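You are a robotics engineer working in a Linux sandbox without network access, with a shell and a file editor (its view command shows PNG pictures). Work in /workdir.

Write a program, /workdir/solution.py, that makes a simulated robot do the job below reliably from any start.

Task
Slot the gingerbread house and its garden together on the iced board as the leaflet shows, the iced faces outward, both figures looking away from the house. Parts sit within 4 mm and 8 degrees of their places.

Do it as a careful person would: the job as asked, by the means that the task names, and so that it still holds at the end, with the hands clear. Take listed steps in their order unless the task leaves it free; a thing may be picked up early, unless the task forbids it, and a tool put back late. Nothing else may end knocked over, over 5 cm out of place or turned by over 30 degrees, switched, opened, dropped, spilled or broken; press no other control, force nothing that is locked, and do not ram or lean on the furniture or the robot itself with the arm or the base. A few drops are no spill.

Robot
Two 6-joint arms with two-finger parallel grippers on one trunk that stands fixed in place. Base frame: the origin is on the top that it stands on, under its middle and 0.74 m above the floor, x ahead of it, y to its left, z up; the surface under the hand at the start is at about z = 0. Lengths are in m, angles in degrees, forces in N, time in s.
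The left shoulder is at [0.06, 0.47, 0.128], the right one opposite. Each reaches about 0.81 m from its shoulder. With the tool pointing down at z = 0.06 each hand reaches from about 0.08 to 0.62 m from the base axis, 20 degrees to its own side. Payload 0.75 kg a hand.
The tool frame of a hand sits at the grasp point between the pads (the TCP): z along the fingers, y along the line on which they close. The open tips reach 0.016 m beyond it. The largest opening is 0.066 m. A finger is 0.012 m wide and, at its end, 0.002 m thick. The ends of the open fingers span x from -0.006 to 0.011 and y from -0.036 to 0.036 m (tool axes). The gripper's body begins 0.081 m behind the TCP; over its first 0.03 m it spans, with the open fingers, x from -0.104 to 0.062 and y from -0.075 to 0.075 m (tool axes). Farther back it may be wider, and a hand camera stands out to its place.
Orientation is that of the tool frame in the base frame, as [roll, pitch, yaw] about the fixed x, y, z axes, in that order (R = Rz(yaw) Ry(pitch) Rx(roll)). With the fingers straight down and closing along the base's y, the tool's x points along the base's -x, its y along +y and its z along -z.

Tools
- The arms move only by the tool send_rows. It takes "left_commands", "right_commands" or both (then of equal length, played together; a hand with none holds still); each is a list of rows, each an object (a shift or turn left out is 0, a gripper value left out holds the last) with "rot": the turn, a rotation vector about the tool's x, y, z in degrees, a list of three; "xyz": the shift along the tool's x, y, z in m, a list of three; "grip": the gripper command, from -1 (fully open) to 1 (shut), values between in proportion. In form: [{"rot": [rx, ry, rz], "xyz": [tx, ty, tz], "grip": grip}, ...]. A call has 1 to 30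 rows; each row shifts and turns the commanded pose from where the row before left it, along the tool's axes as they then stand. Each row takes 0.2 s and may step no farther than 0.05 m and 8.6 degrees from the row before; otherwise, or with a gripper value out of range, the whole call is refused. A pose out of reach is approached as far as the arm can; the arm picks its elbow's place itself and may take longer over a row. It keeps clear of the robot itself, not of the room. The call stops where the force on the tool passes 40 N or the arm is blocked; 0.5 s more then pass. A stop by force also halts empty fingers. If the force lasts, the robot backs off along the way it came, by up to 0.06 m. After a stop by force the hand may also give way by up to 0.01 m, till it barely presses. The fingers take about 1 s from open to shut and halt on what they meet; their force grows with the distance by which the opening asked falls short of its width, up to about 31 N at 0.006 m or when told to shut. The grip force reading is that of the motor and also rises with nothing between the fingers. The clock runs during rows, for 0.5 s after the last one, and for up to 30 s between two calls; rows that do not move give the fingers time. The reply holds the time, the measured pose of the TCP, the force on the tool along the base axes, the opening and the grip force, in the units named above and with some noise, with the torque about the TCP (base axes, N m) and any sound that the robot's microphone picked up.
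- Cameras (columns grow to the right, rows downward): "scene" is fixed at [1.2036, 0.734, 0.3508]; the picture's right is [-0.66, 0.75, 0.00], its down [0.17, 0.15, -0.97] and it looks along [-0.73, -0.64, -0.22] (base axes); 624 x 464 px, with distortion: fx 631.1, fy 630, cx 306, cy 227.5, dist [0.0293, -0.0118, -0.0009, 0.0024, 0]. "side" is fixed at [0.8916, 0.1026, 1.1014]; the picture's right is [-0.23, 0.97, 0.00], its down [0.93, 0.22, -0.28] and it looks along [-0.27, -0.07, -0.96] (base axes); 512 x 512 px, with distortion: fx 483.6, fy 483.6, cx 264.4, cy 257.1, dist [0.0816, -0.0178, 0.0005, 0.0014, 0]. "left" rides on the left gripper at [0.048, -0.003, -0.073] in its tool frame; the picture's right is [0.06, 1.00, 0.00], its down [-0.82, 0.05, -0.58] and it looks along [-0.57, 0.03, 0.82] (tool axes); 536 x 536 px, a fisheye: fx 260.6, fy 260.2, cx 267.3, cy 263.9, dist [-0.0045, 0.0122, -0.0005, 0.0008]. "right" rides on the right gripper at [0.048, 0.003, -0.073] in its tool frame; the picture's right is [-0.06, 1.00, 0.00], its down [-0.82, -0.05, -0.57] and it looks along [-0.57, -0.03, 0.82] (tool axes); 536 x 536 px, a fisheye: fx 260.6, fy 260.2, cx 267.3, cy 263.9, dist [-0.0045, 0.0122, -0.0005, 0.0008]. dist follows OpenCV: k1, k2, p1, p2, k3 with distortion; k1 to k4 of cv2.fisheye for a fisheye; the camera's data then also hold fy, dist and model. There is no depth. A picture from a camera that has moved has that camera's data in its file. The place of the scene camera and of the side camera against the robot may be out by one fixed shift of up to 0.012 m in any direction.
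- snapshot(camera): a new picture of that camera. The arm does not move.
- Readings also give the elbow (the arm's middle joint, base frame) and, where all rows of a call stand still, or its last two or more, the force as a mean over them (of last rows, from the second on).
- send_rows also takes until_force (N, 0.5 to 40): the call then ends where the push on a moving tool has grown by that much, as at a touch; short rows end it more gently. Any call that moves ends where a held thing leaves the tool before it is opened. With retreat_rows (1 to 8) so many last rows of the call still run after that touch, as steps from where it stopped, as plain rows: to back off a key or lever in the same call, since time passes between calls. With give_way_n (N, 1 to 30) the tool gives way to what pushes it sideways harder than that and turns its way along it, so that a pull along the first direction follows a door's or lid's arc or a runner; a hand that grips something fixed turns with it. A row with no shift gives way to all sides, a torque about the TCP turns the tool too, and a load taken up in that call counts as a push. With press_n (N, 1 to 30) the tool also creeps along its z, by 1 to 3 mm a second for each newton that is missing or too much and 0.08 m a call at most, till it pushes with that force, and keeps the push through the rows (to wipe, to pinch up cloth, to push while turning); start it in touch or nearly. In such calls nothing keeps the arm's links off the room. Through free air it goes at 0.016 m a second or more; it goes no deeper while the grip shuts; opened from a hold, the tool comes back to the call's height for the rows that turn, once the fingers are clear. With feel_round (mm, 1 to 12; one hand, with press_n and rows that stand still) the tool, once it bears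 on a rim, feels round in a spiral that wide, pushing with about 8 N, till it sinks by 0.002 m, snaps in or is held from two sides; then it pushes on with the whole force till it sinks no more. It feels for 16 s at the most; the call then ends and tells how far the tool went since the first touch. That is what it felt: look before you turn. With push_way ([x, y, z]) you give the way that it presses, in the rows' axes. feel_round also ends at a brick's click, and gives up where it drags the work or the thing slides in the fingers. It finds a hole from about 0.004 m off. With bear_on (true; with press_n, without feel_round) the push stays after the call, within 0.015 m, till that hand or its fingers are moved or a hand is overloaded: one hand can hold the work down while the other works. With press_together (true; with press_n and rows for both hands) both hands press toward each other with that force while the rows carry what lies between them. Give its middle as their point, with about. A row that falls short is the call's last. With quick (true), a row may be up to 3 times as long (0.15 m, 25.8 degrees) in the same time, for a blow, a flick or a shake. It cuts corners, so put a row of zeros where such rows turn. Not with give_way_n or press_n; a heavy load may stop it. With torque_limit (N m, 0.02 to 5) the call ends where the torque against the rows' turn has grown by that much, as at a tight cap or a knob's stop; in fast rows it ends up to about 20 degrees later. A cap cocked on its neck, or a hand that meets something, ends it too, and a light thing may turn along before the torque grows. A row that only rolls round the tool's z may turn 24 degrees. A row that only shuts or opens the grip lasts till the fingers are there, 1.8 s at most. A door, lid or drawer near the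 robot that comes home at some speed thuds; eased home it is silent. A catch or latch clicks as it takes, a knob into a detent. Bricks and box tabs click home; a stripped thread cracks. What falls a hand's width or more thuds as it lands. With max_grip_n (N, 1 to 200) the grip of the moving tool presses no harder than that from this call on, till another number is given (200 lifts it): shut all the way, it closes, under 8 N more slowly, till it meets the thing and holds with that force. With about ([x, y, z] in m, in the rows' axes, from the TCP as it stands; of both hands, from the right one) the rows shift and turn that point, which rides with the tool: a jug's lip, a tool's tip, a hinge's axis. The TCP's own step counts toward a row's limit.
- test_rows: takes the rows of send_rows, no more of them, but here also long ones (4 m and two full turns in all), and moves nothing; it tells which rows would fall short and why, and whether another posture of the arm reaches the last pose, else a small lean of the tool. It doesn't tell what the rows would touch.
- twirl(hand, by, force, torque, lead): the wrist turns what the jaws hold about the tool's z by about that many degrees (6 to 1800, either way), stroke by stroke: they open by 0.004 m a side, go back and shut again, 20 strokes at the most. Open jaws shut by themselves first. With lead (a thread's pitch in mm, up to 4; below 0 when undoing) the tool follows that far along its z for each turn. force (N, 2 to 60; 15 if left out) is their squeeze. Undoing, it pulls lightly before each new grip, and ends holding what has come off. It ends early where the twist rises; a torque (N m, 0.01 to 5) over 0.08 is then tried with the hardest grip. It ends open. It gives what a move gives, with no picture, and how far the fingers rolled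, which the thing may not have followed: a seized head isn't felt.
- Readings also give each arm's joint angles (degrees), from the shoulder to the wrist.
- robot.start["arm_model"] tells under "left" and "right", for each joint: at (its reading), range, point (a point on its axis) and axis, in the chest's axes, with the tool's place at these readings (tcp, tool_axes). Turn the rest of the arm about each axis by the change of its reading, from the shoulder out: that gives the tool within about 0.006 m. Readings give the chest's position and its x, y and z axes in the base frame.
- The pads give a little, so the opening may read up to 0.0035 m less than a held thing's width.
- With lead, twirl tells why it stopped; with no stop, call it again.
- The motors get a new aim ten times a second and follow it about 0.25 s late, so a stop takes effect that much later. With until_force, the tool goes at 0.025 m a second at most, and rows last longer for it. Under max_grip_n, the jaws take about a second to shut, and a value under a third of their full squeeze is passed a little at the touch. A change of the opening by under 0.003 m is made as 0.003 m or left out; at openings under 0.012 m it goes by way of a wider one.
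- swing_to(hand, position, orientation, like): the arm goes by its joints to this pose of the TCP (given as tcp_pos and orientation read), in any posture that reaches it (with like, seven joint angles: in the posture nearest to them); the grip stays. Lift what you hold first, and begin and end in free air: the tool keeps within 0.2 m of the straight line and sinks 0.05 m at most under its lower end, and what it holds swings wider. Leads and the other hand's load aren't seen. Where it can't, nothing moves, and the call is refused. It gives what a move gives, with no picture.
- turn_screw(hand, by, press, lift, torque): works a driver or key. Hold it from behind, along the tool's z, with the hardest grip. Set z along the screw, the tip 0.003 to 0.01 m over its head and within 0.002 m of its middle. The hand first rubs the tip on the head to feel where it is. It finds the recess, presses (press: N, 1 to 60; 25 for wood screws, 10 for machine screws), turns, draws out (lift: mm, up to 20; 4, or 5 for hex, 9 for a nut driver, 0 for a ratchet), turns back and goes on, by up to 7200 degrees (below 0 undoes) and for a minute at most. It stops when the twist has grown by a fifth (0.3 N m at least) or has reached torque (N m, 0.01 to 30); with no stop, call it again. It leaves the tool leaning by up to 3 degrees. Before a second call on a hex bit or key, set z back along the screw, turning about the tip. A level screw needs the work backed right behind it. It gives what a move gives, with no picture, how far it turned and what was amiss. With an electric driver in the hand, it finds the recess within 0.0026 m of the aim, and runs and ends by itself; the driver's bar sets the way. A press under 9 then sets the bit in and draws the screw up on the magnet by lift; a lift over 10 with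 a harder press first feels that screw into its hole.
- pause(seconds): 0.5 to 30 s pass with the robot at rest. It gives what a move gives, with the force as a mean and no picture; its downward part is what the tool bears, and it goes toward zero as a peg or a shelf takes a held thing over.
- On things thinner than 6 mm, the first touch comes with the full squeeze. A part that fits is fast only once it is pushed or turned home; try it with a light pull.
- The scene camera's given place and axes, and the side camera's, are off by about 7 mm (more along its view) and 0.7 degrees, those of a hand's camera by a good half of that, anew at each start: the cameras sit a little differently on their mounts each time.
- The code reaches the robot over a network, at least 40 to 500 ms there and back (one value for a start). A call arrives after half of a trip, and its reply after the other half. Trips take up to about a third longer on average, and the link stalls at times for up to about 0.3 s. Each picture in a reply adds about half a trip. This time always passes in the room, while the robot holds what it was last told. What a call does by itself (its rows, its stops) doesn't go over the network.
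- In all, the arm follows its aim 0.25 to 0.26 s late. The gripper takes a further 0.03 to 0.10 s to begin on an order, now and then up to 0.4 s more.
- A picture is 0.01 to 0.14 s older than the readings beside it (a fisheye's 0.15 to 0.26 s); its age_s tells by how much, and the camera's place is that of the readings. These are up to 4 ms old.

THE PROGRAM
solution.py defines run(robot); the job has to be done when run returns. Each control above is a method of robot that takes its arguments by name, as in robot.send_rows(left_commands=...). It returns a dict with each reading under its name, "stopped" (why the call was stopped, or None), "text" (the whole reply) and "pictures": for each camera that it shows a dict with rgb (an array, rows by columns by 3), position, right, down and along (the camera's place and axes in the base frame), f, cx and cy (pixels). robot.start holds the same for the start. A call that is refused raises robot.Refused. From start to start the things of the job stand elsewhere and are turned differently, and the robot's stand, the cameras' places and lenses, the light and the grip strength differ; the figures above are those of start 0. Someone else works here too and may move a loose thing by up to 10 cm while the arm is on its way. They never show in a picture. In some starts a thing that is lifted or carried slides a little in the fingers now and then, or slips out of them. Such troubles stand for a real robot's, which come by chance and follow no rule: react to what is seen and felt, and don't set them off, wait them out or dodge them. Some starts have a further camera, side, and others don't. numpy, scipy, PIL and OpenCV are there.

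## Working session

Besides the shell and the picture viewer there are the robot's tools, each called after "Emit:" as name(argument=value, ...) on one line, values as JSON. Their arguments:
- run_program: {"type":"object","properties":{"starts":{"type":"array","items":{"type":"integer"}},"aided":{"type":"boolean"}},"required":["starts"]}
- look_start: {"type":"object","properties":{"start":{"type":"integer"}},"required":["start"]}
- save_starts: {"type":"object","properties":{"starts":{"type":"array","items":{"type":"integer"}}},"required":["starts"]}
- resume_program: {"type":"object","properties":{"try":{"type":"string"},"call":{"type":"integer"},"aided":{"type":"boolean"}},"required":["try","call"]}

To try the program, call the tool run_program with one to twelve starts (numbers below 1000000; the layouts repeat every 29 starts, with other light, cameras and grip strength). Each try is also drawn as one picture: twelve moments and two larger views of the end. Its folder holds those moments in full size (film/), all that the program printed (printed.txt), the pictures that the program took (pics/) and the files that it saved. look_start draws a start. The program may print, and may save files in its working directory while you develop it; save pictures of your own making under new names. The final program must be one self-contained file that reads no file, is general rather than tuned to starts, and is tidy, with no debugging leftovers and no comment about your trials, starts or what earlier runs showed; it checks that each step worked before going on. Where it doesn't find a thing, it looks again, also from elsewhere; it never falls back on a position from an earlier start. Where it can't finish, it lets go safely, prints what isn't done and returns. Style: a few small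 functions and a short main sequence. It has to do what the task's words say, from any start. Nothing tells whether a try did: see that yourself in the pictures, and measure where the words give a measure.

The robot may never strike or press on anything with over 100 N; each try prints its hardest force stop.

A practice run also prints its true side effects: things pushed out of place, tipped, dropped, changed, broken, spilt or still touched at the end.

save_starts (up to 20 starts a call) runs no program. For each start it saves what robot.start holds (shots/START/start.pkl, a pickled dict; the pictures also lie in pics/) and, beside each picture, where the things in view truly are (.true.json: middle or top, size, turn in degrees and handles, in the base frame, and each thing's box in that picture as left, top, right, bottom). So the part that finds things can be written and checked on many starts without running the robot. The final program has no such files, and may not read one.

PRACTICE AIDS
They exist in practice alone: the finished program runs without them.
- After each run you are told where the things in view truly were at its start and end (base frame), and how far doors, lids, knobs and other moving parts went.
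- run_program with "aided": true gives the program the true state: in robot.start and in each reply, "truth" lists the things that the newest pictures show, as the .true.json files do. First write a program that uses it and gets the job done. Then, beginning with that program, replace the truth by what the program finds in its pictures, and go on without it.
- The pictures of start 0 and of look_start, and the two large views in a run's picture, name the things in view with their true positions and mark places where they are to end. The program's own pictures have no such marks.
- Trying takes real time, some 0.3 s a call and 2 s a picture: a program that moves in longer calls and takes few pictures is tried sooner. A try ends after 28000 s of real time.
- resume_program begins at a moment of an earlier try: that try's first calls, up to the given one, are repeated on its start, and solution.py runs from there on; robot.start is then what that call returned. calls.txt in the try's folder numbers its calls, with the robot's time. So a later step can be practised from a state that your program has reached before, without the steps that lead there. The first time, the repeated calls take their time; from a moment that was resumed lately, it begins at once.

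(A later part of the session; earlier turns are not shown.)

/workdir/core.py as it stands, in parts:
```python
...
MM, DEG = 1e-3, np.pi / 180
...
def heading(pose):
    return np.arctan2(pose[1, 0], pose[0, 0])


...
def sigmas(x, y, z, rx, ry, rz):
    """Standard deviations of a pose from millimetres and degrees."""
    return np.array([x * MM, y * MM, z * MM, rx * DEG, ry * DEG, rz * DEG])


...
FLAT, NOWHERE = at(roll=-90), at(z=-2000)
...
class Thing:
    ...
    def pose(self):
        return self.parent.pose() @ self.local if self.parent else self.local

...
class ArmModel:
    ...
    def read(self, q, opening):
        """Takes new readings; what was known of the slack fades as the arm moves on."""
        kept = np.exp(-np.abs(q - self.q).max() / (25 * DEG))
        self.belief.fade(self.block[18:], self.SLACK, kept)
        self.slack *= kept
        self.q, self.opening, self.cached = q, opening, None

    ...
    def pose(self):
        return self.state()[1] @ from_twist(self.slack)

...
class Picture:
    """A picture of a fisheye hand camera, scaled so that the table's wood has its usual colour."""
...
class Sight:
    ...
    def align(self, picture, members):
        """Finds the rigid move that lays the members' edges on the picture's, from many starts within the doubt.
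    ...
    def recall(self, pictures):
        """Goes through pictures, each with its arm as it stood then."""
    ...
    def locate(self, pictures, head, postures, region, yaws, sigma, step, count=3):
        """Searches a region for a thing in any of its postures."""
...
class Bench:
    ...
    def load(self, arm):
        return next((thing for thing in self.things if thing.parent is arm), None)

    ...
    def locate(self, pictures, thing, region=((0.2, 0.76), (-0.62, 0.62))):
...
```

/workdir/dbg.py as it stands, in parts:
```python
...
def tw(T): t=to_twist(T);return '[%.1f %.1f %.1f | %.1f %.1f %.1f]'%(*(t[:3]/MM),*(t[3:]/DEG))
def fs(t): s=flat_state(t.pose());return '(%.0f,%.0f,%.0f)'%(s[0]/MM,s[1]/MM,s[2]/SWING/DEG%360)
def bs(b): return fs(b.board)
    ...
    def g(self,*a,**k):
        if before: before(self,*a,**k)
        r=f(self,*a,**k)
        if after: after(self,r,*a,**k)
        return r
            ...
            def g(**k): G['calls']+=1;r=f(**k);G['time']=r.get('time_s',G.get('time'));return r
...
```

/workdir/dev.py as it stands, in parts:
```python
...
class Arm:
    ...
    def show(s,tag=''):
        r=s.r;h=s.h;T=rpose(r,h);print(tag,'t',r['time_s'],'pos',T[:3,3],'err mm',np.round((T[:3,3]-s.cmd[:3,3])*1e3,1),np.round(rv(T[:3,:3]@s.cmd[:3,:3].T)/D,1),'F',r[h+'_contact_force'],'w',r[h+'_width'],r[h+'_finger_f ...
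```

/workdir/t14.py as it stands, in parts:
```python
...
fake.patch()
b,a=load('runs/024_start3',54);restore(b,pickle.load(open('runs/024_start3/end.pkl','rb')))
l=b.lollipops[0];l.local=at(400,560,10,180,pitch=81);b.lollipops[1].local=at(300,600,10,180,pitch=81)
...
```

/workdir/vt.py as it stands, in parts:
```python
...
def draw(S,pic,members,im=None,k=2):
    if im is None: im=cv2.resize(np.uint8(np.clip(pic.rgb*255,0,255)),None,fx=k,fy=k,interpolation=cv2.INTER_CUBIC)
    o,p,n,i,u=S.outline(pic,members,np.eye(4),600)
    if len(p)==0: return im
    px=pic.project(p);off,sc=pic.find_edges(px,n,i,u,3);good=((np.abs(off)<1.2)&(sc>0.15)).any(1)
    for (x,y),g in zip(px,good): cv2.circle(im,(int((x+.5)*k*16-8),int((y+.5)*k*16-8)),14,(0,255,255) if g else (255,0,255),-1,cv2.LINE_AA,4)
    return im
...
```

```bash
cd /workdir && cat src/p2*.py src/p3*.py src/p6*.py
```

```text
# ---------------------------------------------------------------- shapes (outlines in mm)

ANY, WOOD, BISCUIT, GREEN, CHOCOLATE, WHITE, SUGAR, RED, YELLOW, DARK = range(10)
FLAT, NOWHERE = at(roll=-90), at(z=-2000)


def box(x0, x1, z0, z1, corner=0.):
    if not corner:
        return np.array([(x0, z0), (x1, z0), (x1, z1), (x0, z1)], float)
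    centres = box(x0 + corner, x1 - corner, z0 + corner, z1 - corner)
    return np.vstack([arc(x, z, corner, 180 + 90 * i, 270 + 90 * i, 4) for i, (x, z) in enumerate(centres)])


def arc(x, z, radius, start, end, count):
    angles = np.linspace(start, end, count) * DEG
    return np.c_[x + radius * np.cos(angles), z + radius * np.sin(angles)]


def disc(x, z, radius):
    return arc(x, z, radius, 0, 337.5, 16)


def mirrored(*pieces):
    """A symmetric outline from its right half, given from the bottom up."""
    half = np.vstack(pieces)
    return np.vstack([half, half[half[:, 0] > 1e-6][::-1] * (-1, 1)])


def tab(half_width):
    return [(half_width - 1.5, -10), (half_width, -8.5), (half_width, 0)]


def dots(colour, radius, *places):
    return [(colour, disc(side * x, z, radius)) for x, z in places for side in ((1, -1) if x else (1,))]


class Slab:
    """Outlines in the x-z plane of a frame, thickened along its y; the -y face may carry patches of colour.

    The first outline runs anticlockwise and holes run clockwise.
    """

    def __init__(self, outlines, colour, thickness=6., patches=(), both=False, rim=None, frame=np.eye(4)):
        self.half, self.colour, self.both, self.frame = thickness * MM / 2, colour, both, frame
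        self.rim = colour if rim is None else rim
        outlines = [ring * MM for ring in outlines]
        patches = [(shade, ring * MM) for shade, ring in patches]
        self.starts = np.vstack(outlines)
        self.sides = np.vstack([np.roll(ring, -1, 0) - ring for ring in outlines])
        low, high = self.starts.min(0), self.starts.max(0)
        self.centre = np.insert((low + high) / 2, 1, 0)
        self.extent = np.insert((high - low) / 2, 1, self.half)
        self.size = (high - low).max()
        self.paint(outlines, patches, low - 12 * MM, high + 12 * MM)
        self.trace(outlines, patches)

    def paint(self, outlines, patches, low, high):
        """Rasters of the colour and of the signed distance from the outline."""
        self.low, self.high, self.cell = low, high, max(0.2 * MM, self.size / 700)
        self.colours = np.zeros(np.ceil((high - low) / self.cell).astype(int)[::-1] + 2, np.uint8)
        for shade, rings in [(self.colour, outlines)] + [(shade, [ring]) for shade, ring in patches]:
            cv2.fillPoly(self.colours, [np.int32((ring - low) / self.cell * 16) for ring in rings], shade, shift=4)
        inside = np.uint8(self.colours > 0)
        self.distances = self.cell * (cv2.distanceTransform(1 - inside, cv2.DIST_L2, 5)
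                                      - cv2.distanceTransform(inside, cv2.DIST_L2, 5))

    def trace(self, outlines, patches):
        """Points on all edges, each with its tangent and the normals of the two faces that meet there."""
        spacing, rows = np.clip(self.size / 50, 1.2 * MM, 4 * MM), []
        for ring, is_patch in [(ring, False) for ring in outlines] + [(ring, True) for _, ring in patches]:
            corners = np.insert(ring, 1, 0, 1)
            sides = np.roll(corners, -1, 0) - corners
            normals = np.cross(EY, unit(sides))
            lengths = np.linalg.norm(sides, axis=1)
            ends = np.cumsum(lengths)
            along = np.arange(spacing / 2, ends[-1], spacing)
            k = np.searchsorted(ends, along)
            points = corners[k] + sides[k] * (1 - (ends[k] - along) / lengths[k])[:, None]
            for face in (-EY,) if is_patch and not self.both else (-EY, EY):
                rows.append(np.stack([points + face * self.half, unit(sides[k]), face + 0 * points,
                                      normals[k] * (not is_patch)], 1))
            before = np.roll(normals, 1, 0)
            convex = (np.sum(before * unit(sides), 1) < -0.02) & (not is_patch)
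            count = int(np.ceil(2 * self.half / spacing))
            for y in (np.arange(count) + 0.5) / count * 2 - 1:
                rows.append(np.stack([corners + EY * y * self.half, EY + 0 * corners, before, normals], 1)[convex])
        self.edges = np.vstack(rows)

    def lookup(self, raster, flat):
        cells = ((np.clip(flat, self.low, self.high) - self.low) / self.cell + 0.5).astype(int)
        return raster[cells[..., 1], cells[..., 0]]

    def distance(self, points):
        """Signed distance of points in the slab's frame."""
        flat = points[..., ::2]
        across = np.maximum(self.lookup(self.distances, flat),
                            np.linalg.norm(np.maximum(np.abs(points - self.centre) - self.extent, 0)[..., ::2], axis=-1)
                            - np.all((flat > self.low) & (flat < self.high), -1))
        through = np.abs(points[..., 1]) - self.half
        return np.where((across > 0) & (through > 0), np.hypot(across, through), np.maximum(across, through))

    def hit(self, origin, rays):
        """Range and colour at which rays from one origin meet the slab; the range is infinite at a miss."""
        ranges, colours = np.full(len(rays), np.inf), np.zeros(len(rays), int)
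        with np.errstate(divide="ignore", invalid="ignore"):
            walls = (self.centre + self.extent * np.array([-1.001, 1.001])[:, None, None] - origin) / rays
            enter, leave = np.maximum(walls.min(0).max(1), 0), walls.max(0).min(1)
            k = np.flatnonzero(enter < leave)
            colour = self.lookup(self.colours, (origin + rays[k] * enter[k, None])[:, ::2])
            on_face = (colour > 0) & (walls.min(0).argmax(1)[k] == 1)
            ranges[k[on_face]] = enter[k[on_face]]
            colours[k[on_face]] = colour[on_face] if self.both or origin[1] < 0 else self.colour
            k = k[~on_face]
            way, start = rays[k][:, None, ::2], self.starts - origin[::2]
            scale = way[..., 0] * self.sides[:, 1] - way[..., 1] * self.sides[:, 0]
            far = (start[:, 0] * self.sides[:, 1] - start[:, 1] * self.sides[:, 0]) / scale
            share = (start[:, 0] * way[..., 1] - start[:, 1] * way[..., 0]) / scale
            met = (share >= 0) & (share <= 1) & (far >= enter[k, None]) & (far <= leave[k, None])
        ranges[k], colours[k] = np.where(met, far, np.inf).min(1, initial=np.inf), self.rim
        return ranges, colours


def gable(doorway, patches):
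    down, out = np.array([np.cos(PITCH * DEG), -np.sin(PITCH * DEG)]), np.array([np.sin(PITCH * DEG), np.cos(PITCH * DEG)])
    peg = [(0, APEX) + down * (ROOF_DROP + s) + out * h
           for s, h in ((10, 0), (10, 9.5), (8.5, 11), (-8.5, 11), (-10, 9.5), (-10, 0))]
    notch = [(36.7, 0), (38.2, 1.5), (38.2, 29), (45.8, 29), (45.8, 1.5), (47.3, 0), (56, 0), (56, 52)]
    return [Slab([mirrored(*doorway, notch, peg, [(0, APEX)])], BISCUIT, patches=patches + dots(YELLOW, 6, (0, 69)))]


PITCH, APEX, ROOF_DROP = 40, 99, 43
BOUGHS = [(26, 0), (26, 3), (12.5, 22), (20.3, 22), (20.3, 23.5), (10.4, 41.3), (15, 41.3)]
BOARD_SLOTS = [(42, 30, 6.8, 41), (0, -12, 17, 6.8), (108, 60, 25, 6.8), (36, -62, 17, 6.8), (95, -90, 31, 6.8)]
SHAPES = {
    "board": [Slab([box(-140, 140, -110, 110, 12)], WHITE, 18, rim=ANY, frame=at(z=-9) @ FLAT, patches=[
        (DARK, box(side * x - a / 2, side * x + a / 2, y - b / 2, y + b / 2))
        for x, y, a, b in BOARD_SLOTS for side in ((1, -1) if x else (1,))] + dots(DARK, 2.3, (108, -25)))],
    "leaflet": [Slab([box(-215, 215, 0, 303)], WHITE, 3, rim=ANY, frame=at(roll=-30) @ at(y=1.5))],
    "wall": [Slab([mirrored(tab(20), [(56, 0), (56, 56), (47.3, 56), (45.8, 54.5), (45.8, 28), (38.2, 28),
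                                      (38.2, 54.5), (36.7, 56)])], BISCUIT, patches=dots(RED, 3, (8, 8), (24, 8)))],
    "door": [Slab([mirrored(tab(8), [(12, 0)], arc(0, 28, 12, 0, 90, 5))], CHOCOLATE)],
    "door gable": gable([arc(0, 28, 13.5, 90, 0, 5), [(13.5, 0)]], dots(GREEN, 3, (27.5, 20), (27.5, 33.5), (27.5, 47))),
    "window gable": gable([], []),
    "roof": [Slab([box(-62, 62, -42, 42), box(37.5, 46.5, -11.5, 11.5)[::-1], box(-46.5, -37.5, -11.5, 11.5)[::-1]],
                  BISCUIT, patches=dots(YELLOW, 4.3, (55, 0)) + dots(RED, 4, (18, 11), (18, -11))
                  + dots(GREEN, 4, (0, 11), (0, -11)))],
    "chimney": [Slab([mirrored([(0, 10), (12.5, 0), (15, 0), (15, 30)])], BISCUIT, 23), Slab([box(-16, 16, 30, 33)], SUGAR, 26)],
    "lower tree": [Slab([mirrored(tab(12), BOUGHS, [(9.7, 54), (5.2, 54), (3.7, 52.5), (3.7, 26)])], GREEN)],
    "upper tree": [Slab([mirrored([(3.7, 27), (3.7, 1.5), (5.2, 0)], BOUGHS, [(0, 78)])], GREEN)],
    "lollipop": [Slab([disc(0, 0, 10)], RED, 0.2, both=True), Slab([mirrored(arc(0, -48, 2, -90, 0, 4), [(2, -9)])], SUGAR, 0.2, both=True)],
    "snowman": [Slab([mirrored(tab(8), [(13, 0), (13, 2), (10.5, 2.3)], arc(0, 13, 15, -30, 60, 4),
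                               arc(0, 35, 10, -54, 90, 5))], SUGAR, patches=dots(RED, 2, (0, 34)))],
    "man": [Slab([mirrored(tab(8), [(11.5, 0), (7, 17.6), (7, 25)], arc(13.5, 29.5, 4.5, -90, 90, 5), [(4, 35)],
                           arc(0, 42.5, 8.5, -45, 90, 5))], BISCUIT)],
    "fence": [Slab([mirrored(tab(15), [(32, 0), (32, 24), (24, 32), (16, 24), (8, 32), (0, 24)])], BISCUIT)],
}

# Where the parts stand in each rack, whose frame lies at the middle of its top.
RACKS = {
    "right": [("wall", at(-40, -55)), ("wall", at(-40, 0)), ("door", at(70, -110)),
              ("door gable", at(-40, 55, -12)), ("window gable", at(-40, 110, -12)),
              ("lower tree", at(75, -55)), ("lower tree", at(75, 0)),
              ("upper tree", at(75, 55, -12)), ("upper tree", at(75, 110, -12))],
    "left": [("roof", at(-35, 35, 30)), ("roof", at(-35, 100, 30)), ("chimney", at(70, -106)),
             ("snowman", at(0, -110)), ("man", at(-70, -110)), ("fence", at(-50, -40)), ("fence", at(50, -40))],
}

# Slots in which a part can wait: those of its kind and, for small parts, the long ones.
RACK_SLOTS = {side: {kind: [local for other, local in parts if other == kind] for kind, _ in parts} for side, parts in RACKS.items()}
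for small in ("door", "lower tree", "snowman", "man", "fence"):
    RACK_SLOTS["left"][small] = [at(-35, 35), at(-35, 100)] + RACK_SLOTS["left"].get(small, [])
    RACK_SLOTS["right"][small] = [at(-40, -55), at(-40, 0)] + RACK_SLOTS["right"].get(small, [])


def rack_shape(side):
    lengths = {"wall": 41, "door": 17, "door gable": 113, "window gable": 113, "lower tree": 25, "upper tree": 53,
               "roof": 125, "snowman": 17, "man": 17, "fence": 31}
    slots = [(DARK, box(-0.5, 0.5, -3.4, 3.4) * (lengths[kind], 1) + local[:2, 3] / MM) for kind, local in RACKS[side] if kind in lengths]
    return [Slab([box(-110, 110, -140, 140, 10)], WOOD, 20, slots, frame=at(z=-10) @ FLAT)]


SHAPES |= {side + " rack": rack_shape(side) for side in RACKS}


def roof_place(side):
    return at(0, 30, APEX, yaw=90 * side) @ at(roll=PITCH - 90) @ at(y=-3, z=-ROOF_DROP - 1)


# The leaflet's steps: the kind of part and its pose on the board, whose candy path leads along -y.
STEPS = [("wall", at(42, 30, yaw=90)), ("wall", at(-42, 30, yaw=-90)), ("door", at(0, -12)),
         ("door gable", at(0, -12)), ("window gable", at(0, 72, yaw=180)),
         ("roof", roof_place(1)), ("roof", roof_place(-1)), ("chimney", at(0, 30, 95.8)),
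         ("lower tree", at(108, 60)), ("lower tree", at(-108, 60)),
         ("upper tree", at(108, 60, yaw=90)), ("upper tree", at(-108, 60, yaw=90)),
         ("lollipop", at(108, -25, 38)), ("lollipop", at(-108, -25, 38)),
         ("snowman", at(36, -62)), ("man", at(-36, -62)), ("fence", at(95, -90)), ("fence", at(-95, -90))]


# ---------------------------------------------------------------- what is believed

class Belief:
    """The joint covariance of everything that is estimated; the means live in their owners."""

    def __init__(self):
        self.covariance, self.owners = np.zeros((0, 0)), []

    def add(self, owner, sigma):
        start = len(self.covariance)
        self.covariance = np.pad(self.covariance, (0, len(sigma)))
        owner.block = np.arange(start, start + len(sigma))
        self.owners.append(owner)
        self.reset(owner.block, sigma)

    def reset(self, block, sigma):
        self.fade(block, sigma, 0)

    def fade(self, block, sigma, kept):
        self.covariance[block] *= kept
        self.covariance[:, block] *= kept
        self.loosen(block, sigma * np.sqrt(1 - kept ** 2))

    def loosen(self, block, sigma):
        self.covariance[block, block] += sigma ** 2

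    def correct(self, linearise):
        """An iterated Kalman update; linearise gives a twist's Jacobian and its normal equations."""
        done = np.zeros(len(self.covariance))
        for _ in range(3):
            jacobian, hessian, gradient = linearise()
            spread = self.covariance @ jacobian.T
            gain = spread @ np.linalg.inv(np.eye(6) + hessian @ jacobian @ spread)
            step = gain @ (gradient + hessian @ jacobian @ done) - done
            for owner in self.owners:
                if step[owner.block].any():
                    owner.nudge(step[owner.block])
            done += step
        self.covariance -= gain @ hessian @ spread.T
        self.covariance = (self.covariance + self.covariance.T) / 2


class Thing:
    """A rigid thing, posed relative to a parent: another thing, an arm or, with None, the table.

    A fitted part knows its place on the board. A thing that may move on its parent is matched apart from it.
    """

    def __init__(self, belief, kind, parent, local, sigma):
        self.belief, self.kind, self.parent, self.local = belief, kind, parent, local
        self.shape, self.place = SHAPES[kind], None
        self.support, self.edges_seen, self.misses = 0., 0, 0
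        self.wobbly = self.apart = kind in ("chimney", "lollipop")
        belief.add(self, sigma)

    def pose(self):
        return self.parent.pose() @ self.local if self.parent else self.local

    def put(self, parent, local, sigma):
        self.parent, self.local = parent, local
        self.belief.reset(self.block, sigma)

    def nudge(self, step):
        self.local = self.local @ from_twist(step)

    def jacobian(self):
        """How the thing's twist in the base frame depends on all estimated errors."""
        result = self.parent.jacobian() if self.parent else np.zeros((6, len(self.belief.covariance)))
        result[:, self.block] = adjoint(self.pose())
        return result

    def slabs(self, pose, eye):
        return [(slab, pose @ slab.frame) for slab in self.shape]

    def distance(self, pose, points):
        return np.min([slab.distance(apply(inverse(pose @ slab.frame), points)) for slab in self.shape], 0)

    def bounds(self):
        """Middle and radius of a ball around the thing, in its own frame."""
        first = self.shape[0]
        return apply(first.frame, first.centre), np.linalg.norm(first.extent) + 6 * MM

    @functools.cache
    def spheres(self):
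        """Rows of x, y, z and radius that stand for the thing while it is carried."""
        rows = []
        for slab in self.shape:
            grid = np.stack(np.meshgrid(*[np.linspace(c - e + 2 * MM, c + e - 2 * MM, int(e / (4.5 * MM)) + 1 + (e > 4 * MM))
                                          if e > 4 * MM else [c] for c, e in zip(slab.centre, slab.extent)]), -1).reshape(-1, 3)
            grid = grid[slab.distance(grid) < 1 * MM]
            rows.append(np.c_[apply(slab.frame, grid), np.full(len(grid), 3 * MM)])
        return np.vstack(rows)


class Lollipop(Thing):
    """A ball at the origin and a stick along -z; their outlines turn toward the eye."""

    def slabs(self, pose, eye):
        centre, axis, view = pose[:3, 3], pose[:3, 2], pose[:3, 3] - eye
        return [(self.shape[0], aimed(centre, np.cross(view, axis + 1e-6), view)), (self.shape[1], aimed(centre, axis, view))]

    def distance(self, pose, points):
        local = apply(inverse(pose), points)
        stick = np.linalg.norm(local - np.clip(local[..., 2:], -50 * MM, 0) * EZ, axis=-1) - 2 * MM
        return np.minimum(stick, np.linalg.norm(local, axis=-1) - 10 * MM)

    def bounds(self):
        return -20 * MM * EZ, 33 * MM

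    def spheres(self):
        return np.array([(0, 0, 0, 10)] + [(0, 0, -z, 2) for z in range(13, 50, 5)]) * MM


class ArmModel:
    """Where a hand and its camera truly are, given what the motors read."""

    SLACK = sigmas(0.5, 0.5, 0.5, 0.1, 0.1, 0.1)
    PRIOR = np.r_[np.array([1.5, 1.5, 2, 2.5, 2.5, 2.5, 0.01, 0.12, 0.15, 0.2, 0.2, 0.01]) * DEG,
                  sigmas(2.5, 2.5, 3, 0.35, 0.35, 0.35), SLACK]

    def __init__(self, belief, name):
        self.belief, self.name, self.side = belief, name, 1 if name == "left" else -1
        self.shoulder = np.array([0.06, 0.47 * self.side, 0.128])
        self.mount = aimed(np.array([0.0475, -0.003 * self.side, -0.0726]), np.array([-0.5745, 0.0344 * self.side, 0.8178]),
                           np.array([-0.8163, 0.049 * self.side, -0.5755]))
        self.errors = np.r_[np.zeros(6), np.array([0, 0.05, 0.25, 0.15, 0.15, 0]) * DEG, np.zeros(12)]
        self.offsets, self.give, self.mount_error, self.slack = self.errors.reshape(4, 6)
        self.q, self.opening, self.white_balance, self.cached, self.partner = np.zeros(6), 0.066, None, None, None
        self.rest = joint_angles(self.shoulder, at(380, 370 * self.side, 260, yaw=180, roll=180))
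        belief.add(self, self.PRIOR)

    def read(self, q, opening):
        """Takes new readings; what was known of the slack fades as the arm moves on."""
        kept = np.exp(-np.abs(q - self.q).max() / (25 * DEG))
        self.belief.fade(self.block[18:], self.SLACK, kept)
        self.slack *= kept
        self.q, self.opening, self.cached = q, opening, None

    def nudge(self, step):
        self.errors += step
        self.cached = None

    def bend(self, q):
        """How far the true joint angles lie from the readings q."""
        return self.offsets + self.give * gravity_torques(*chain(self.shoulder, q))

    def state(self):
        if self.cached is None:
            true = self.q + self.bend(self.q)
            self.cached = (true, *chain(self.shoulder, true))
        return self.cached

    def pose(self):
        return self.state()[1] @ from_twist(self.slack)

    def camera(self):
        return self.pose() @ self.mount @ from_twist(self.mount_error)

    def jacobian(self, of_camera=False):
        _, tool, axes, points = self.state()
        joints = np.vstack([np.cross(points, axes).T, axes.T])
        result = np.zeros((6, len(self.belief.covariance)))
        result[:, self.block] = np.hstack([joints, joints * gravity_torques(tool, axes, points),
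                                           adjoint(self.camera()) * of_camera, adjoint(tool)])
        return result

    def spheres(self, q, opening):
        """Centres and radii of balls that fill hand and arm at true joint angles of shape (..., 6)."""
        tool, _, points = chain(self.shoulder, q)
        hand = HAND_SPHERES[:, :3] + np.outer(JAW_SIDES * opening / 2, EY)
        hand = hand @ np.swapaxes(tool[..., :3, :3], -1, -2) + tool[..., None, :3, 3]
        shares = np.linspace(0, 1, 7)[1:, None]
        links = [points[..., None, a, :] + shares * (points[..., None, b, :] - points[..., None, a, :])
                 for a, b in ((3, 2), (2, 1))]
        return np.concatenate([hand] + links, -2), np.r_[HAND_SPHERES[:, 3], LINK_RADII]


# ---------------------------------------------------------------- moving

EMPTY = 1 * MM


class Arm(ArmModel):
    """Drives an arm whose soft joints stick until the command leads them by some play; poses are true ones."""

    STIFFNESS = np.array([43, 265, 227, 10.4, 37, 10.4])

    def __init__(self, robot, belief, name):
        super().__init__(belief, name)
        self.robot, self.command = robot, None
        self.take_readings(robot.start)

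    def take_readings(self, reply):
        tool = shift(reply[self.name + "_tcp_pos"])
        tool[:3, :3] = Rotation.from_euler("xyz", reply[self.name + "_orientation"], degrees=True).as_matrix()
        q = joint_angles(self.shoulder, tool)
        if np.isnan(q).any():
            q = np.delete(reply[self.name + "_joint angles"], 2) * DEG * np.where((1, 0, 0, 1, 0, 1), -self.side, 1)
        self.read(q, reply[self.name + "_width"])

    def hear(self, reply):
        self.take_readings(reply)
        self.partner.take_readings(reply)
        if reply["stopped"]:
            self.command = self.q
            raise Trouble(f"the {self.name} arm stopped: {reply['stopped']}")

    def posture(self, pose):
        q = joint_angles(self.shoulder, pose @ inverse(from_twist(self.slack)))
        if not ((q > LOW - 7 * DEG) & (q < HIGH + 7 * DEG)).all():
            raise Trouble(f"a pose is out of the {self.name} arm's reach")
        return q

    def reading(self, posture):
        return posture - self.bend(posture - self.bend(posture))

    def aim(self, q, lean):
        """The command under which the joints read q while they slide in the direction of the lean."""
        load = -gravity_torques(*chain(self.shoulder, q))
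        play = np.array([0.12, 0.1, 0.1, 0.05, 0.18, 0.15]) + np.array([0, 0.13, 0.06, 0, 0, 0]) * np.abs(load)
        return q + (play * lean + np.array([0, 0.165, 0.085, 0, 0, 0]) * load) * DEG

    def anchor(self):
        """Sets the command outright, in free air, to the one under which the arm stays where it is."""
        command = self.aim(self.q, 0)
        tool = chain(self.shoulder, command)[0]
        try:
            self.hear(self.robot.swing_to(
                hand=self.name, position=tool[:3, 3].tolist(),
                orientation=Rotation.from_matrix(tool[:3, :3]).as_euler("xyz", degrees=True).tolist()))
        except self.robot.Refused:
            pass
        self.command = command

    def send(self, commands, grip=None, **options):
        poses = chain(self.shoulder, np.vstack([self.command, *commands]))[0]
        twists = [to_twist(inverse(a) @ b) for a, b in zip(poses, poses[1:])]
        rows = [{"xyz": twist[:3].tolist(), "rot": (twist[3:] / DEG).tolist()} for twist in twists]
        if grip is not None:
            rows[0]["grip"] = float(grip)
        for first in range(0, len(rows), 30):
            try:
                reply = self.robot.send_rows(**{self.name + "_commands": rows[first:first + 30]}, **options)
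            except self.robot.Refused as refusal:
                self.anchor()
                raise Trouble(f"the {self.name} arm's move was refused: {refusal}") from refusal
            self.hear(reply)
            if "out of reach" in reply["text"]:
                self.anchor()
                raise Trouble(f"the {self.name} arm fell short")
        self.command = commands[-1]

    def rows_to(self, start, end, pace):
        poses = chain(self.shoulder, np.linspace(start, end, 9))[0]
        distance, angle = 8 * np.max([gap(a, b) for a, b in zip(poses, poses[1:])], 0)
        return list(np.linspace(start, end, int(max(distance / pace, angle / min(8 * DEG, 5 * pace))) + 2)[1:])

    def drive(self, goals, pace, rests=0):
        """Takes the joints through readings; before a joint turns round, its play is taken up."""
        commands, q = [self.command], self.q
        for goal in goals:
            lean = np.clip((goal - q) / (0.08 * DEG), -1, 1)
            if np.abs(self.aim(q, lean) - commands[-1]).max() > 0.3 * DEG:
                commands += self.rows_to(commands[-1], self.aim(q, lean), 0.04)
            commands += self.rows_to(commands[-1], self.aim(goal, lean), pace)
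            q = goal
        self.send(commands[1:] + commands[-1:] * rests)

    def travel(self, route):
        self.drive([self.reading(q) for before, q in zip(route, route[1:]) if np.any(q != before)] or [self.q], 0.03, 3)
        self.anchor()

    def glide(self, *poses, pace=6 * MM):
        """Moves the hand along straight lines through poses."""
        poses = [self.pose(), *poses]
        self.drive([self.reading(self.posture(blend(a, b, share))) for a, b in zip(poses, poses[1:])
                    for share in np.linspace(0, 1, int(np.dot(gap(a, b), (60, 10))) + 2)[1:]], pace)

    def levers(self, spot):
        """How a spot of the tool moves and turns with each joint."""
        _, _, axes, points = self.state()
        return np.vstack([np.cross(axes, apply(self.pose(), spot) - points).T, axes.T])

    def error(self, target, spot):
        return np.r_[apply(target, spot) - apply(self.pose(), spot), to_twist(target @ inverse(self.pose()))[3:]]

    def step(self, target, spot, force=np.zeros(3), rests=2):
        """A short move that brings a spot of the tool to where it is at a target pose, and pushes there."""
        weights = 1 / sigmas(0.3, 0.3, 0.8, 0.5, 0.5, 0.3)
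        levers = self.levers(spot)
        scaled = levers * weights[:, None]
        change = np.linalg.solve(scaled.T @ scaled + np.eye(6) * 1000, scaled.T @ (self.error(target, spot) * weights))
        self.drive([self.q + change + force @ levers[:3] / self.STIFFNESS], 3 * MM, rests)

    def settle(self, target, spot=np.zeros(3), tolerance=0.8 * MM):
        """Works the hand toward a pose until the spot is within the tolerance, or as near as it gets."""
        for _ in range(4):
            if np.linalg.norm(self.error(target, spot) * (1, 1, 0.3, 0.02, 0.02, 0.04)) < tolerance:
                break
            self.step(target, spot)

    def relax(self):
        self.drive([self.q], 5 * MM)

    def set_opening(self, width):
        if abs(width - self.opening) > 3 * MM:
            self.send([self.command], np.clip(1 - width / 0.033, -1, 1))

    def squeeze(self, force):
        self.send([self.command], 1, max_grip_n=force)

    def wait(self):
        self.hear(self.robot.pause(seconds=0.5))

    def snapshot(self):
        self.wait()
        return Picture(self, self.robot.snapshot(camera=self.name)["pictures"][self.name])
```

```bash
cd /workdir && cat show.py; cat ed.py; cat build.sh; cat lg.sh; grep -n "SURVEY\|FIND leaflet\|leafle" runs/035_start68/log.txt | head -40 | cut -c1-220
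```

```text
"""python show.py RUN N [N..]: look pictures with the model drawn after matching -> w/show.png"""
import sys;from dbg import *
import fake
def load(run,n):
    s,name,raw=pickle.load(open(f'{run}/look{n:03d}.pkl','rb'));b=Builder(fake.FakeRobot(0));restore(b,s);a=getattr(b,name)
    a.snapshot=lambda:Picture(a,raw);return b,a
if __name__=='__main__':
    import dbg;dbg.L=print
    run=sorted(__import__('glob').glob('/workdir/runs/'+sys.argv[1]+'*'))[0];ims=[]
    for arg in sys.argv[2:]:
        n,*crop=map(int,arg.split(','));b,a=load(run,n);pic,seen=b.look(a)
        k=1 if not crop else max(1,536//crop[2]);im=vt.draw(b.sight,pic,[t for t in b.things if t.local is not NOWHERE],k=max(k,1)) if not os.environ.get('RAW') else cv2.resize(np.uint8(np.clip(pic.rgb*255,0,255)),None,fx=k,fy=k,interpolation=cv2.INTER_CUBIC)
        if crop: x,y,w=crop;im=cv2.resize(im[y*k:(y+w)*k,x*k:(x+w)*k],(536,536))
        ims.append(im)
    while len(ims)>3 and len(ims)%3: ims.append(ims[0]*0)
    cv2.imwrite('/workdir/w/show.png',np.vstack([np.hstack(ims[i:i+3]) for i in range(0,len(ims),3)])[:,:,::-1])
def sub(f,a,b):
    f='/workdir/'+(f if '.' in f else 'src/'+[x for x in __import__('os').listdir('/workdir/src') if x.startswith(f)][0])
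    s=open(f).read(); assert s.count(a)==1,(f,a,s.count(a)); open(f,'w').write(s.replace(a,b))
def span(f,a,z,b):
    """replace from a up to (not including) z"""
    f='/workdir/src/'+[x for x in __import__('os').listdir('/workdir/src') if x.startswith(f)][0]
    s=open(f).read(); assert s.count(a)==1,(f,a,s.count(a)); i=s.index(a);j=s.index(z,i+1) if z else len(s); open(f,'w').write(s[:i]+b+s[j:])
#!/bin/sh
cd /workdir && cat src/p*.py > core.py
#!/bin/sh
# lg.sh RUN_START PATTERN BEFORE AFTER: log lines around the first match (no traces)
grep -v '^      ' /workdir/runs/$1*/log.txt | grep -m${5:-1} -B$3 -A$4 -e "$2" | cut -c1-${W:-170}
18:FIND leaflet True [310.3  37.9  -0. ] y [-0.98, 0.18, -0.0] z [-0.0, -0.0, 1.0] on None
19:SURVEY [('board', [545.0, 24.0, 18.0], 72), ('leaflet', [310.0, 38.0, -0.0], 80), ('left rack', [536.0, 361.0, 20.0], 82), ('right rack', [467.0, -277.0, 20.0], 87), ('lollipop', [390.0, 435.0, 10.0], -24), ('lollipop
23:   look 18 l !board:32/173 !leafle:40/64 rrack:88/324
38:   look 19 l !board:25/165 leafle:69/83 lrack:94/409 chimne:87/166 lollip:98/111 lollip:99/108
39:   look 20 l !board:22/191 leafle:64/118 lrack:87/371 rrack:89/310 chimne:96/183 MISS board 1
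45:   look 21 r board:98/168 leafle:81/37 lrack:78/382 chimne:70/138 lollip:91/128
51:   look 22 r board:92/129 !leafle:50/26 lrack:77/367 chimne:71/145 lollip:93/116
53:   look 23 r board:90/128 !leafle:47/70 lrack:72/185 lollip:93/101
55:   look 24 r board:91/124 !leafle:49/77 lrack:61/148 rrack:96/30 lollip:89/100
57:   look 25 r board:88/125 !leafle:48/75 lrack:59/149 rrack:100/30 lollip:90/100
62:   look 26 r board:98/154 !leafle:47/97 lrack:77/184 rrack:97/68 lollip:89/105
69:   look 29 l board:99/146 leafle:59/42 rrack:87/132 wall:99/197
84:   look 31 l board:100/151 leafle:85/28 rrack:86/249 wall:99/172
88:   look 33 l board:99/166 leafle:78/33 rrack:92/297 wall:100/190
95:   look 37 l board:98/230 !leafle:29/94 rrack:71/85 wall:51/187 MISS leaflet 1
96:   look 38 r board:99/211 !leafle:38/50 rrack:89/197 wall:89/58 MISS leaflet 1
112:   look 39 l board:98/215 !leafle:29/94 rrack:94/95 wall:99/126 MISS leaflet 2
113:   look 40 r board:100/191 !leafle:41/39 rrack:92/135 wall:100/55 MISS leaflet 2
116:   look 41 l board:99/216 !leafle:30/93 rrack:93/215 wall:97/136 MISS leaflet 2
117:   look 42 r board:100/227 leafle:83/37 rrack:92/165 wall:91/133
121:   look 44 r board:100/38 !leafle:68/16 lrack:54/176 rrack:95/320 chimne:91/98
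123:   look 45 l board:98/265 !leafle:18/82 rrack:94/262 door:83/77 MISS leaflet 1
124:   look 46 r board:96/243 leafle:100/26 door:83/36
135:   look 47 l board:97/229 !leafle:16/84 rrack:97/136 door:94/50 MISS leaflet 1
136:   look 48 r board:97/189 !leafle:92/14 door:86/38 MISS leaflet 1
139:   look 49 l board:98/251 !leafle:14/114 rrack:98/191 door:94/76 MISS leaflet 2
140:   look 50 r board:96/265 leafle:100/27 lrack:67/97 door:81/66 lollip:97/41
143:   look 51 r board:100/30 !leafle:20/150 rrack:94/350 MISS leaflet 1
144:   look 52 r board:100/97 !leafle:22/57 rrack:94/295 MISS leaflet 2
146:   look 53 l board:93/387 lrack:91/422 rrack:96/355 chimne:90/175 door g:98/211 MISS leaflet 2
147:   look 54 r board:100/212 leafle:78/84 lrack:96/103 door g:89/29
165:   look 56 r board:83/224 leafle:88/62 door g:100/21
169:   look 58 r board:91/259 leafle:88/68 rrack:98/163 door g:100/35
172:   look 59 r !leafle:10/127 rrack:97/340 MISS leaflet 1
173:   look 60 r rrack:100/166 MISS leaflet 1
175:   look 61 l board:91/252 leafle:50/130 lrack:93/281 rrack:93/292 window:94/111
176:   look 62 r board:91/325 leafle:83/60 window:95/24 lollip:68/51 !lollip:60/15
191:   look 63 l board:83/266 leafle:50/131 lrack:96/282 rrack:95/132 window:84/95
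192:   look 64 r board:70/209 leafle:93/43 window:100/24 lollip:90/41
195:   look 65 l board:85/296 leafle:51/130 lrack:95/282 rrack:94/228 window:83/106
```

```bash
cd /workdir && cat > t43.py <<'EOF'
"""leaflet locate on survey pictures of runs"""
import sys,glob;from show import *
import dbg;dbg.L=lambda *a:None
def pics(run):
    b,_=load(run,15);out=[]
    for n in range(1,15):
        s,name,raw=pickle.load(open(f'{run}/look{n:03d}.pkl','rb'));a=getattr(b,name);i=b.arms.index(a)
        keep=a.q,a.opening;a.read(s['arms'][i][1],s['arms'][i][2]);out.append(Picture(a,raw));a.read(*keep)
    return b,out
if __name__=='__main__':
  for pat in sys.argv[1:]:
    for run in sorted(glob.glob('/workdir/runs/'+pat)):
        if not os.path.exists(run+'/end.pkl'): continue
        b,P=pics(run);e=pickle.load(open(run+'/end.pkl','rb'))['things'][1][2]
        b.leaflet.local=NOWHERE;t0=time.time()
        ok=b.locate(P,b.leaflet)
        ok2=[b.sight.align(p,[b.leaflet])[3] for p in b.sight.recall(P)] if ok else []
        f=lambda T:'(%.0f,%.0f,%.0f)'%(T[0,3]*1e3,T[1,3]*1e3,heading(T)/DEG)
        print(run[-12:],ok,f(b.leaflet.pose()),'end',f(e),'%.0fs'%(time.time()-t0),' '.join('%d/%d'%(g.sum(),len(g)) for g in ok2 if len(g)>10),flush=True)
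EOF
export OMP_NUM_THREADS=1 OPENBLAS_NUM_THREADS=1; python t43.py '035*' & python t43.py '034*'; wait
```

```text
/035_start53 True (293,159,91) end (293,165,91) 2s 87/87 86/86 30/31 116/116 148/154 94/94 18/21 9/12 52/52 47/100 178/300 21/105
/034_start41 True (303,20,86) end (290,26,87) 2s 116/117 132/178 68/68 153/157 151/151 68/69 76/102 68/152 70/70 157/163 53/149 24/62
/035_start54 True (308,47,93) end (306,45,93) 2s 85/98 65/127 79/79 181/191 67/165 46/83 56/83 51/142 67/70 115/173 88/145 34/36
/034_start43 True (278,34,94) end (268,35,94) 2s 55/56 109/114 72/72 163/164 135/142 78/78 40/58 49/133 79/79 168/169 71/188 28/67
/035_start55 True (279,16,90) end (277,16,90) 2s 90/91 138/160 67/67 158/160 204/209 64/64 65/86 37/127 79/79 158/160 79/202 35/71
/034_start45 True (288,-96,84) end (287,-96,84) 2s 75/75 28/28 106/110 171/174 126/127 49/50 77/83 55/94 83/83 181/198 76/186 59/90
/035_start56 True (281,31,80) end (277,31,80) 2s 80/81 68/116 94/94 133/136 252/252 69/70 62/76 46/125 73/73 162/164 49/136 39/71
/034_start46 True (282,-17,94) end (274,-17,95) 2s 76/77 129/129 64/65 163/164 140/146 59/59 75/106 39/123 81/81 150/151 51/152 40/78
/035_start57 True (294,69,90) end (292,70,90) 2s 126/127 169/169 69/70 179/181 161/161 77/77 70/99 44/96 80/109 168/168 39/131 30/77
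/034_start48 True (276,57,88) end (276,56,88) 2s 72/81 85/124 118/118 167/183 84/189 81/98 56/74 22/111 76/80 165/165 81/150 68/69
/035_start59 True (300,-90,91) end (299,-89,91) 2s 34/34 38/38 76/96 203/203 110/114 50/51 79/110 47/88 90/90 173/193 99/188 54/93
/034_start49 True (295,-14,88) end (290,-11,89) 2s 78/79 153/154 73/73 164/167 198/198 63/64 85/107 84/166 60/61 158/160 99/213 20/58
/035_start60 True (261,9,88) end (259,9,88) 2s 98/112 86/86 150/159 202/217 69/69 35/42 37/108 76/76 156/156 58/144 43/74
/035_start63 True (291,-106,87) end (287,-107,87) 2s 61/63 97/106 201/204 102/102 44/45 88/97 52/88 93/93 177/203 117/205 62/95
/035_start66 True (275,7,86) end (273,9,86) 2s 85/86 103/117 78/78 138/141 160/163 71/73 44/53 39/117 79/79 148/151 61/152 51/86
/035_start67 True (301,-27,94) end (300,-25,94) 2s 97/97 128/145 73/74 165/167 147/154 66/66 72/100 41/127 78/78 126/154 44/121 40/84
/035_start68 True (325,118,80) end (290,121,77) 2s 135/135 93/93 88/88 194/236 217/234 90/95 41/41 45/56 77/77 63/112 192/300 33/129 12/48
/035_start79 True (287,38,88) end (284,42,88) 2s 76/76 121/160 73/73 183/187 207/227 73/74 46/69 33/125 71/72 164/165 46/138 24/64Traceback (most recent call last):
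  File "/workdir/t43.py", line 14, in <module>
    b,P=pics(run);e=pickle.load(open(run+'/end.pkl','rb'))['things'][1][2]
        ~~~~^^^^^
  File "/workdir/t43.py", line 5, in pics
    b,_=load(run,15);out=[]
        ~~~~^^^^^^^^
  File "/workdir/show.py", line 5, in load
    s,name,raw=pickle.load(open(f'{run}/look{n:03d}.pkl','rb'));b=Builder(fake.FakeRobot(0));restore(b,s);a=getattr(b,name)
                           ~~~~^^^^^^^^^^^^^^^^^^^^^^^^^^^^^^^
FileNotFoundError: [Errno 2] No such file or directory: '/workdir/runs/034_start50/look015.pkl'
```

```bash
cd /workdir && cat > t44.py <<'EOF'
from t43 import *
run=glob.glob('/workdir/runs/'+sys.argv[1]+'*')[0];b,P=pics(run);b.leaflet.local=NOWHERE
print(b.locate(P,b.leaflet),b.leaflet.pose().round(3).tolist())
ims=[vt.draw(b.sight,p,[b.leaflet,b.board],k=1) for p in b.sight.recall([P[int(i)-1] for i in sys.argv[2:]])]
cv2.imwrite('/workdir/w/show.png',np.vstack([np.hstack(ims[i:i+3]) for i in range(0,len(ims),3)])[:,:,::-1])
EOF
python t44.py 035_start68 4 5 11 12 10 13
```

```text
True [[0.176, -0.984, -0.0, 0.325], [0.984, 0.176, -0.003, 0.118], [0.003, 0.0, 1.0, 0.001], [0.0, 0.0, 0.0, 1.0]]
```

View /workdir/w/show.png

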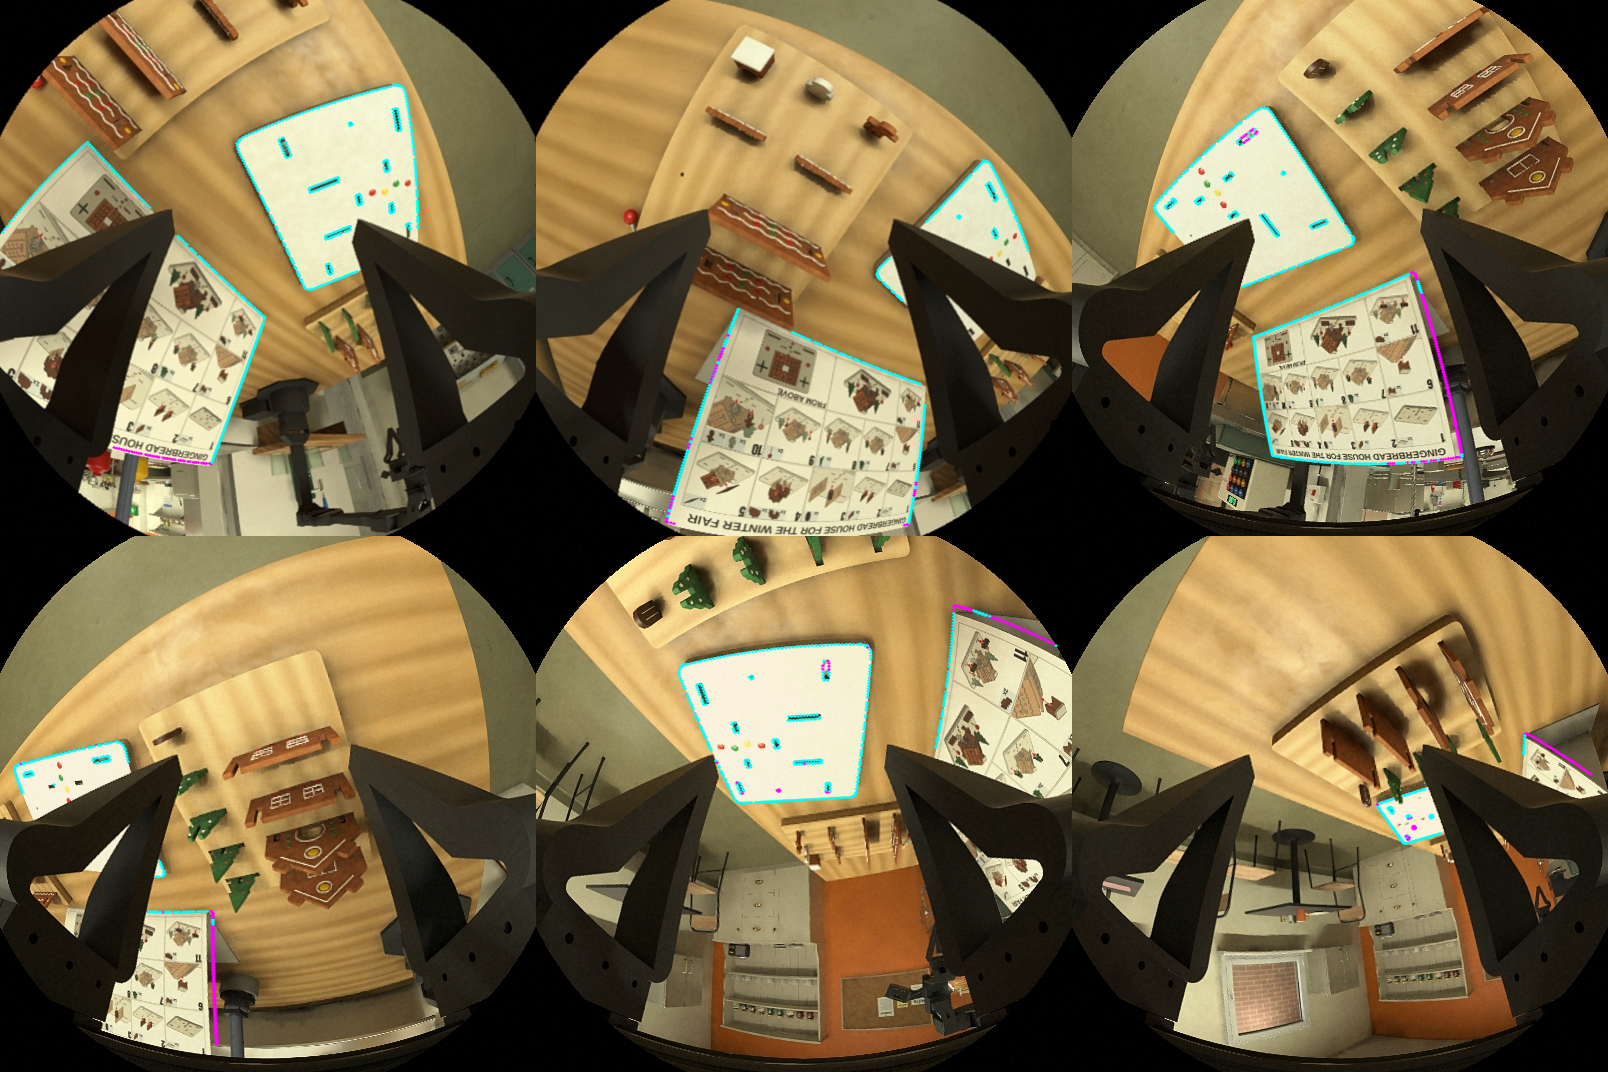

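```bash
cd /workdir && cat > t45.py <<'EOF'
from t43 import *
import copy
cnt,sx=int(sys.argv[1]),float(sys.argv[2])
for run in sorted(glob.glob('/workdir/runs/03[45]*')):
    if not os.path.exists(run+'/look015.pkl'): continue
    out=[];t0=time.time()
    for seed in range(5):
        b,P=pics(run);core.RNG.bit_generator.state=np.random.default_rng(seed).bit_generator.state
        b.leaflet.local=NOWHERE
        ok=b.sight.locate(P,b.leaflet,[at()],((0.15,0.45),(-0.25,0.25)),ALL_ROUND[10:21],sigmas(sx,8,1,0.5,0.1,3),8*MM,cnt)
        T=b.leaflet.pose();out.append('%.0f,%.0f'%(T[0,3]*1e3,T[1,3]*1e3) if ok else 'FAIL')
    print(cnt,sx,run[-11:],' '.join(out),'%.1fs'%((time.time()-t0)/5),flush=True)
EOF
export OMP_NUM_THREADS=1 OPENBLAS_NUM_THREADS=1; python t45.py 5 8 > w/a.txt & python t45.py 12 20 > w/b.txt; wait; cat w/a.txt w/b.txt
```

```text
5 8.0 034_start41 303,20 303,21 303,21 303,21 303,21 2.0s
5 8.0 034_start43 278,33 278,33 278,33 278,34 278,34 1.9s
5 8.0 034_start45 288,-96 288,-96 288,-96 288,-96 288,-96 1.9s
5 8.0 034_start46 282,-17 281,-17 282,-17 282,-17 282,-17 2.0s
5 8.0 034_start48 275,51 276,56 275,51 276,57 276,57 1.9s
5 8.0 034_start49 295,-14 295,-13 295,-14 295,-14 295,-14 2.0s
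5 8.0 034_start52 279,84 280,89 279,84 279,84 279,84 2.0s
5 8.0 035_start53 293,159 293,159 293,159 293,159 293,159 1.8s
5 8.0 035_start54 308,46 309,39 309,39 308,46 308,46 2.0s
5 8.0 035_start55 279,16 279,16 279,16 279,16 279,16 2.2s
5 8.0 035_start56 281,31 282,36 281,31 281,31 281,31 2.1s
5 8.0 035_start57 294,69 294,69 294,69 294,69 294,69 2.0s
5 8.0 035_start59 301,-90 300,-90 301,-90 300,-90 301,-90 2.0s
5 8.0 035_start60 261,9 261,9 261,9 261,9 261,9 2.0s
5 8.0 035_start63 291,-106 290,-106 291,-106 291,-106 291,-106 2.1s
5 8.0 035_start66 275,7 275,7 275,7 275,7 275,7 1.9s
5 8.0 035_start67 301,-27 301,-27 301,-27 301,-27 301,-27 2.0s
5 8.0 035_start68 325,118 325,118 325,118 325,119 325,118 2.1s
5 8.0 035_start79 287,38 289,41 287,38 287,39 288,44 2.0s
12 20.0 034_start41 303,21 303,21 303,21 303,21 303,21 3.8s
12 20.0 034_start43 278,33 278,33 278,34 278,33 278,33 3.9s
12 20.0 034_start45 288,-96 288,-96 287,-96 287,-96 288,-96 3.7s
12 20.0 034_start46 282,-17 282,-17 282,-17 282,-17 282,-17 3.8s
12 20.0 034_start48 275,51 276,56 275,51 275,51 275,51 3.8s
12 20.0 034_start49 295,-14 295,-14 295,-14 295,-14 295,-14 4.1s
12 20.0 034_start52 280,88 280,89 280,89 280,88 280,88 4.0s
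12 20.0 035_start53 293,159 293,159 293,159 293,159 293,159 3.4s
12 20.0 035_start54 308,45 309,39 309,39 308,47 309,39 4.0s
12 20.0 035_start55 279,16 279,16 279,16 279,16 279,16 4.0s
12 20.0 035_start56 281,31 281,31 281,31 281,31 281,31 3.9s
12 20.0 035_start57 294,69 294,69 294,69 294,69 294,69 3.9s
12 20.0 035_start59 301,-90 301,-90 301,-90 300,-90 301,-90 3.7s
12 20.0 035_start60 261,9 261,9 261,9 261,9 261,9 3.4s
12 20.0 035_start63 291,-106 291,-106 291,-106 291,-106 291,-106 3.7s
12 20.0 035_start66 275,7 275,7 275,7 275,7 275,7 3.8s
12 20.0 035_start67 301,-27 301,-27 301,-27 301,-27 301,-27 3.8s
12 20.0 035_start68 325,119 325,118 325,119 325,118 325,119 3.8s
12 20.0 035_start79 287,38 288,38 288,38 288,38 288,38 3.5s
```

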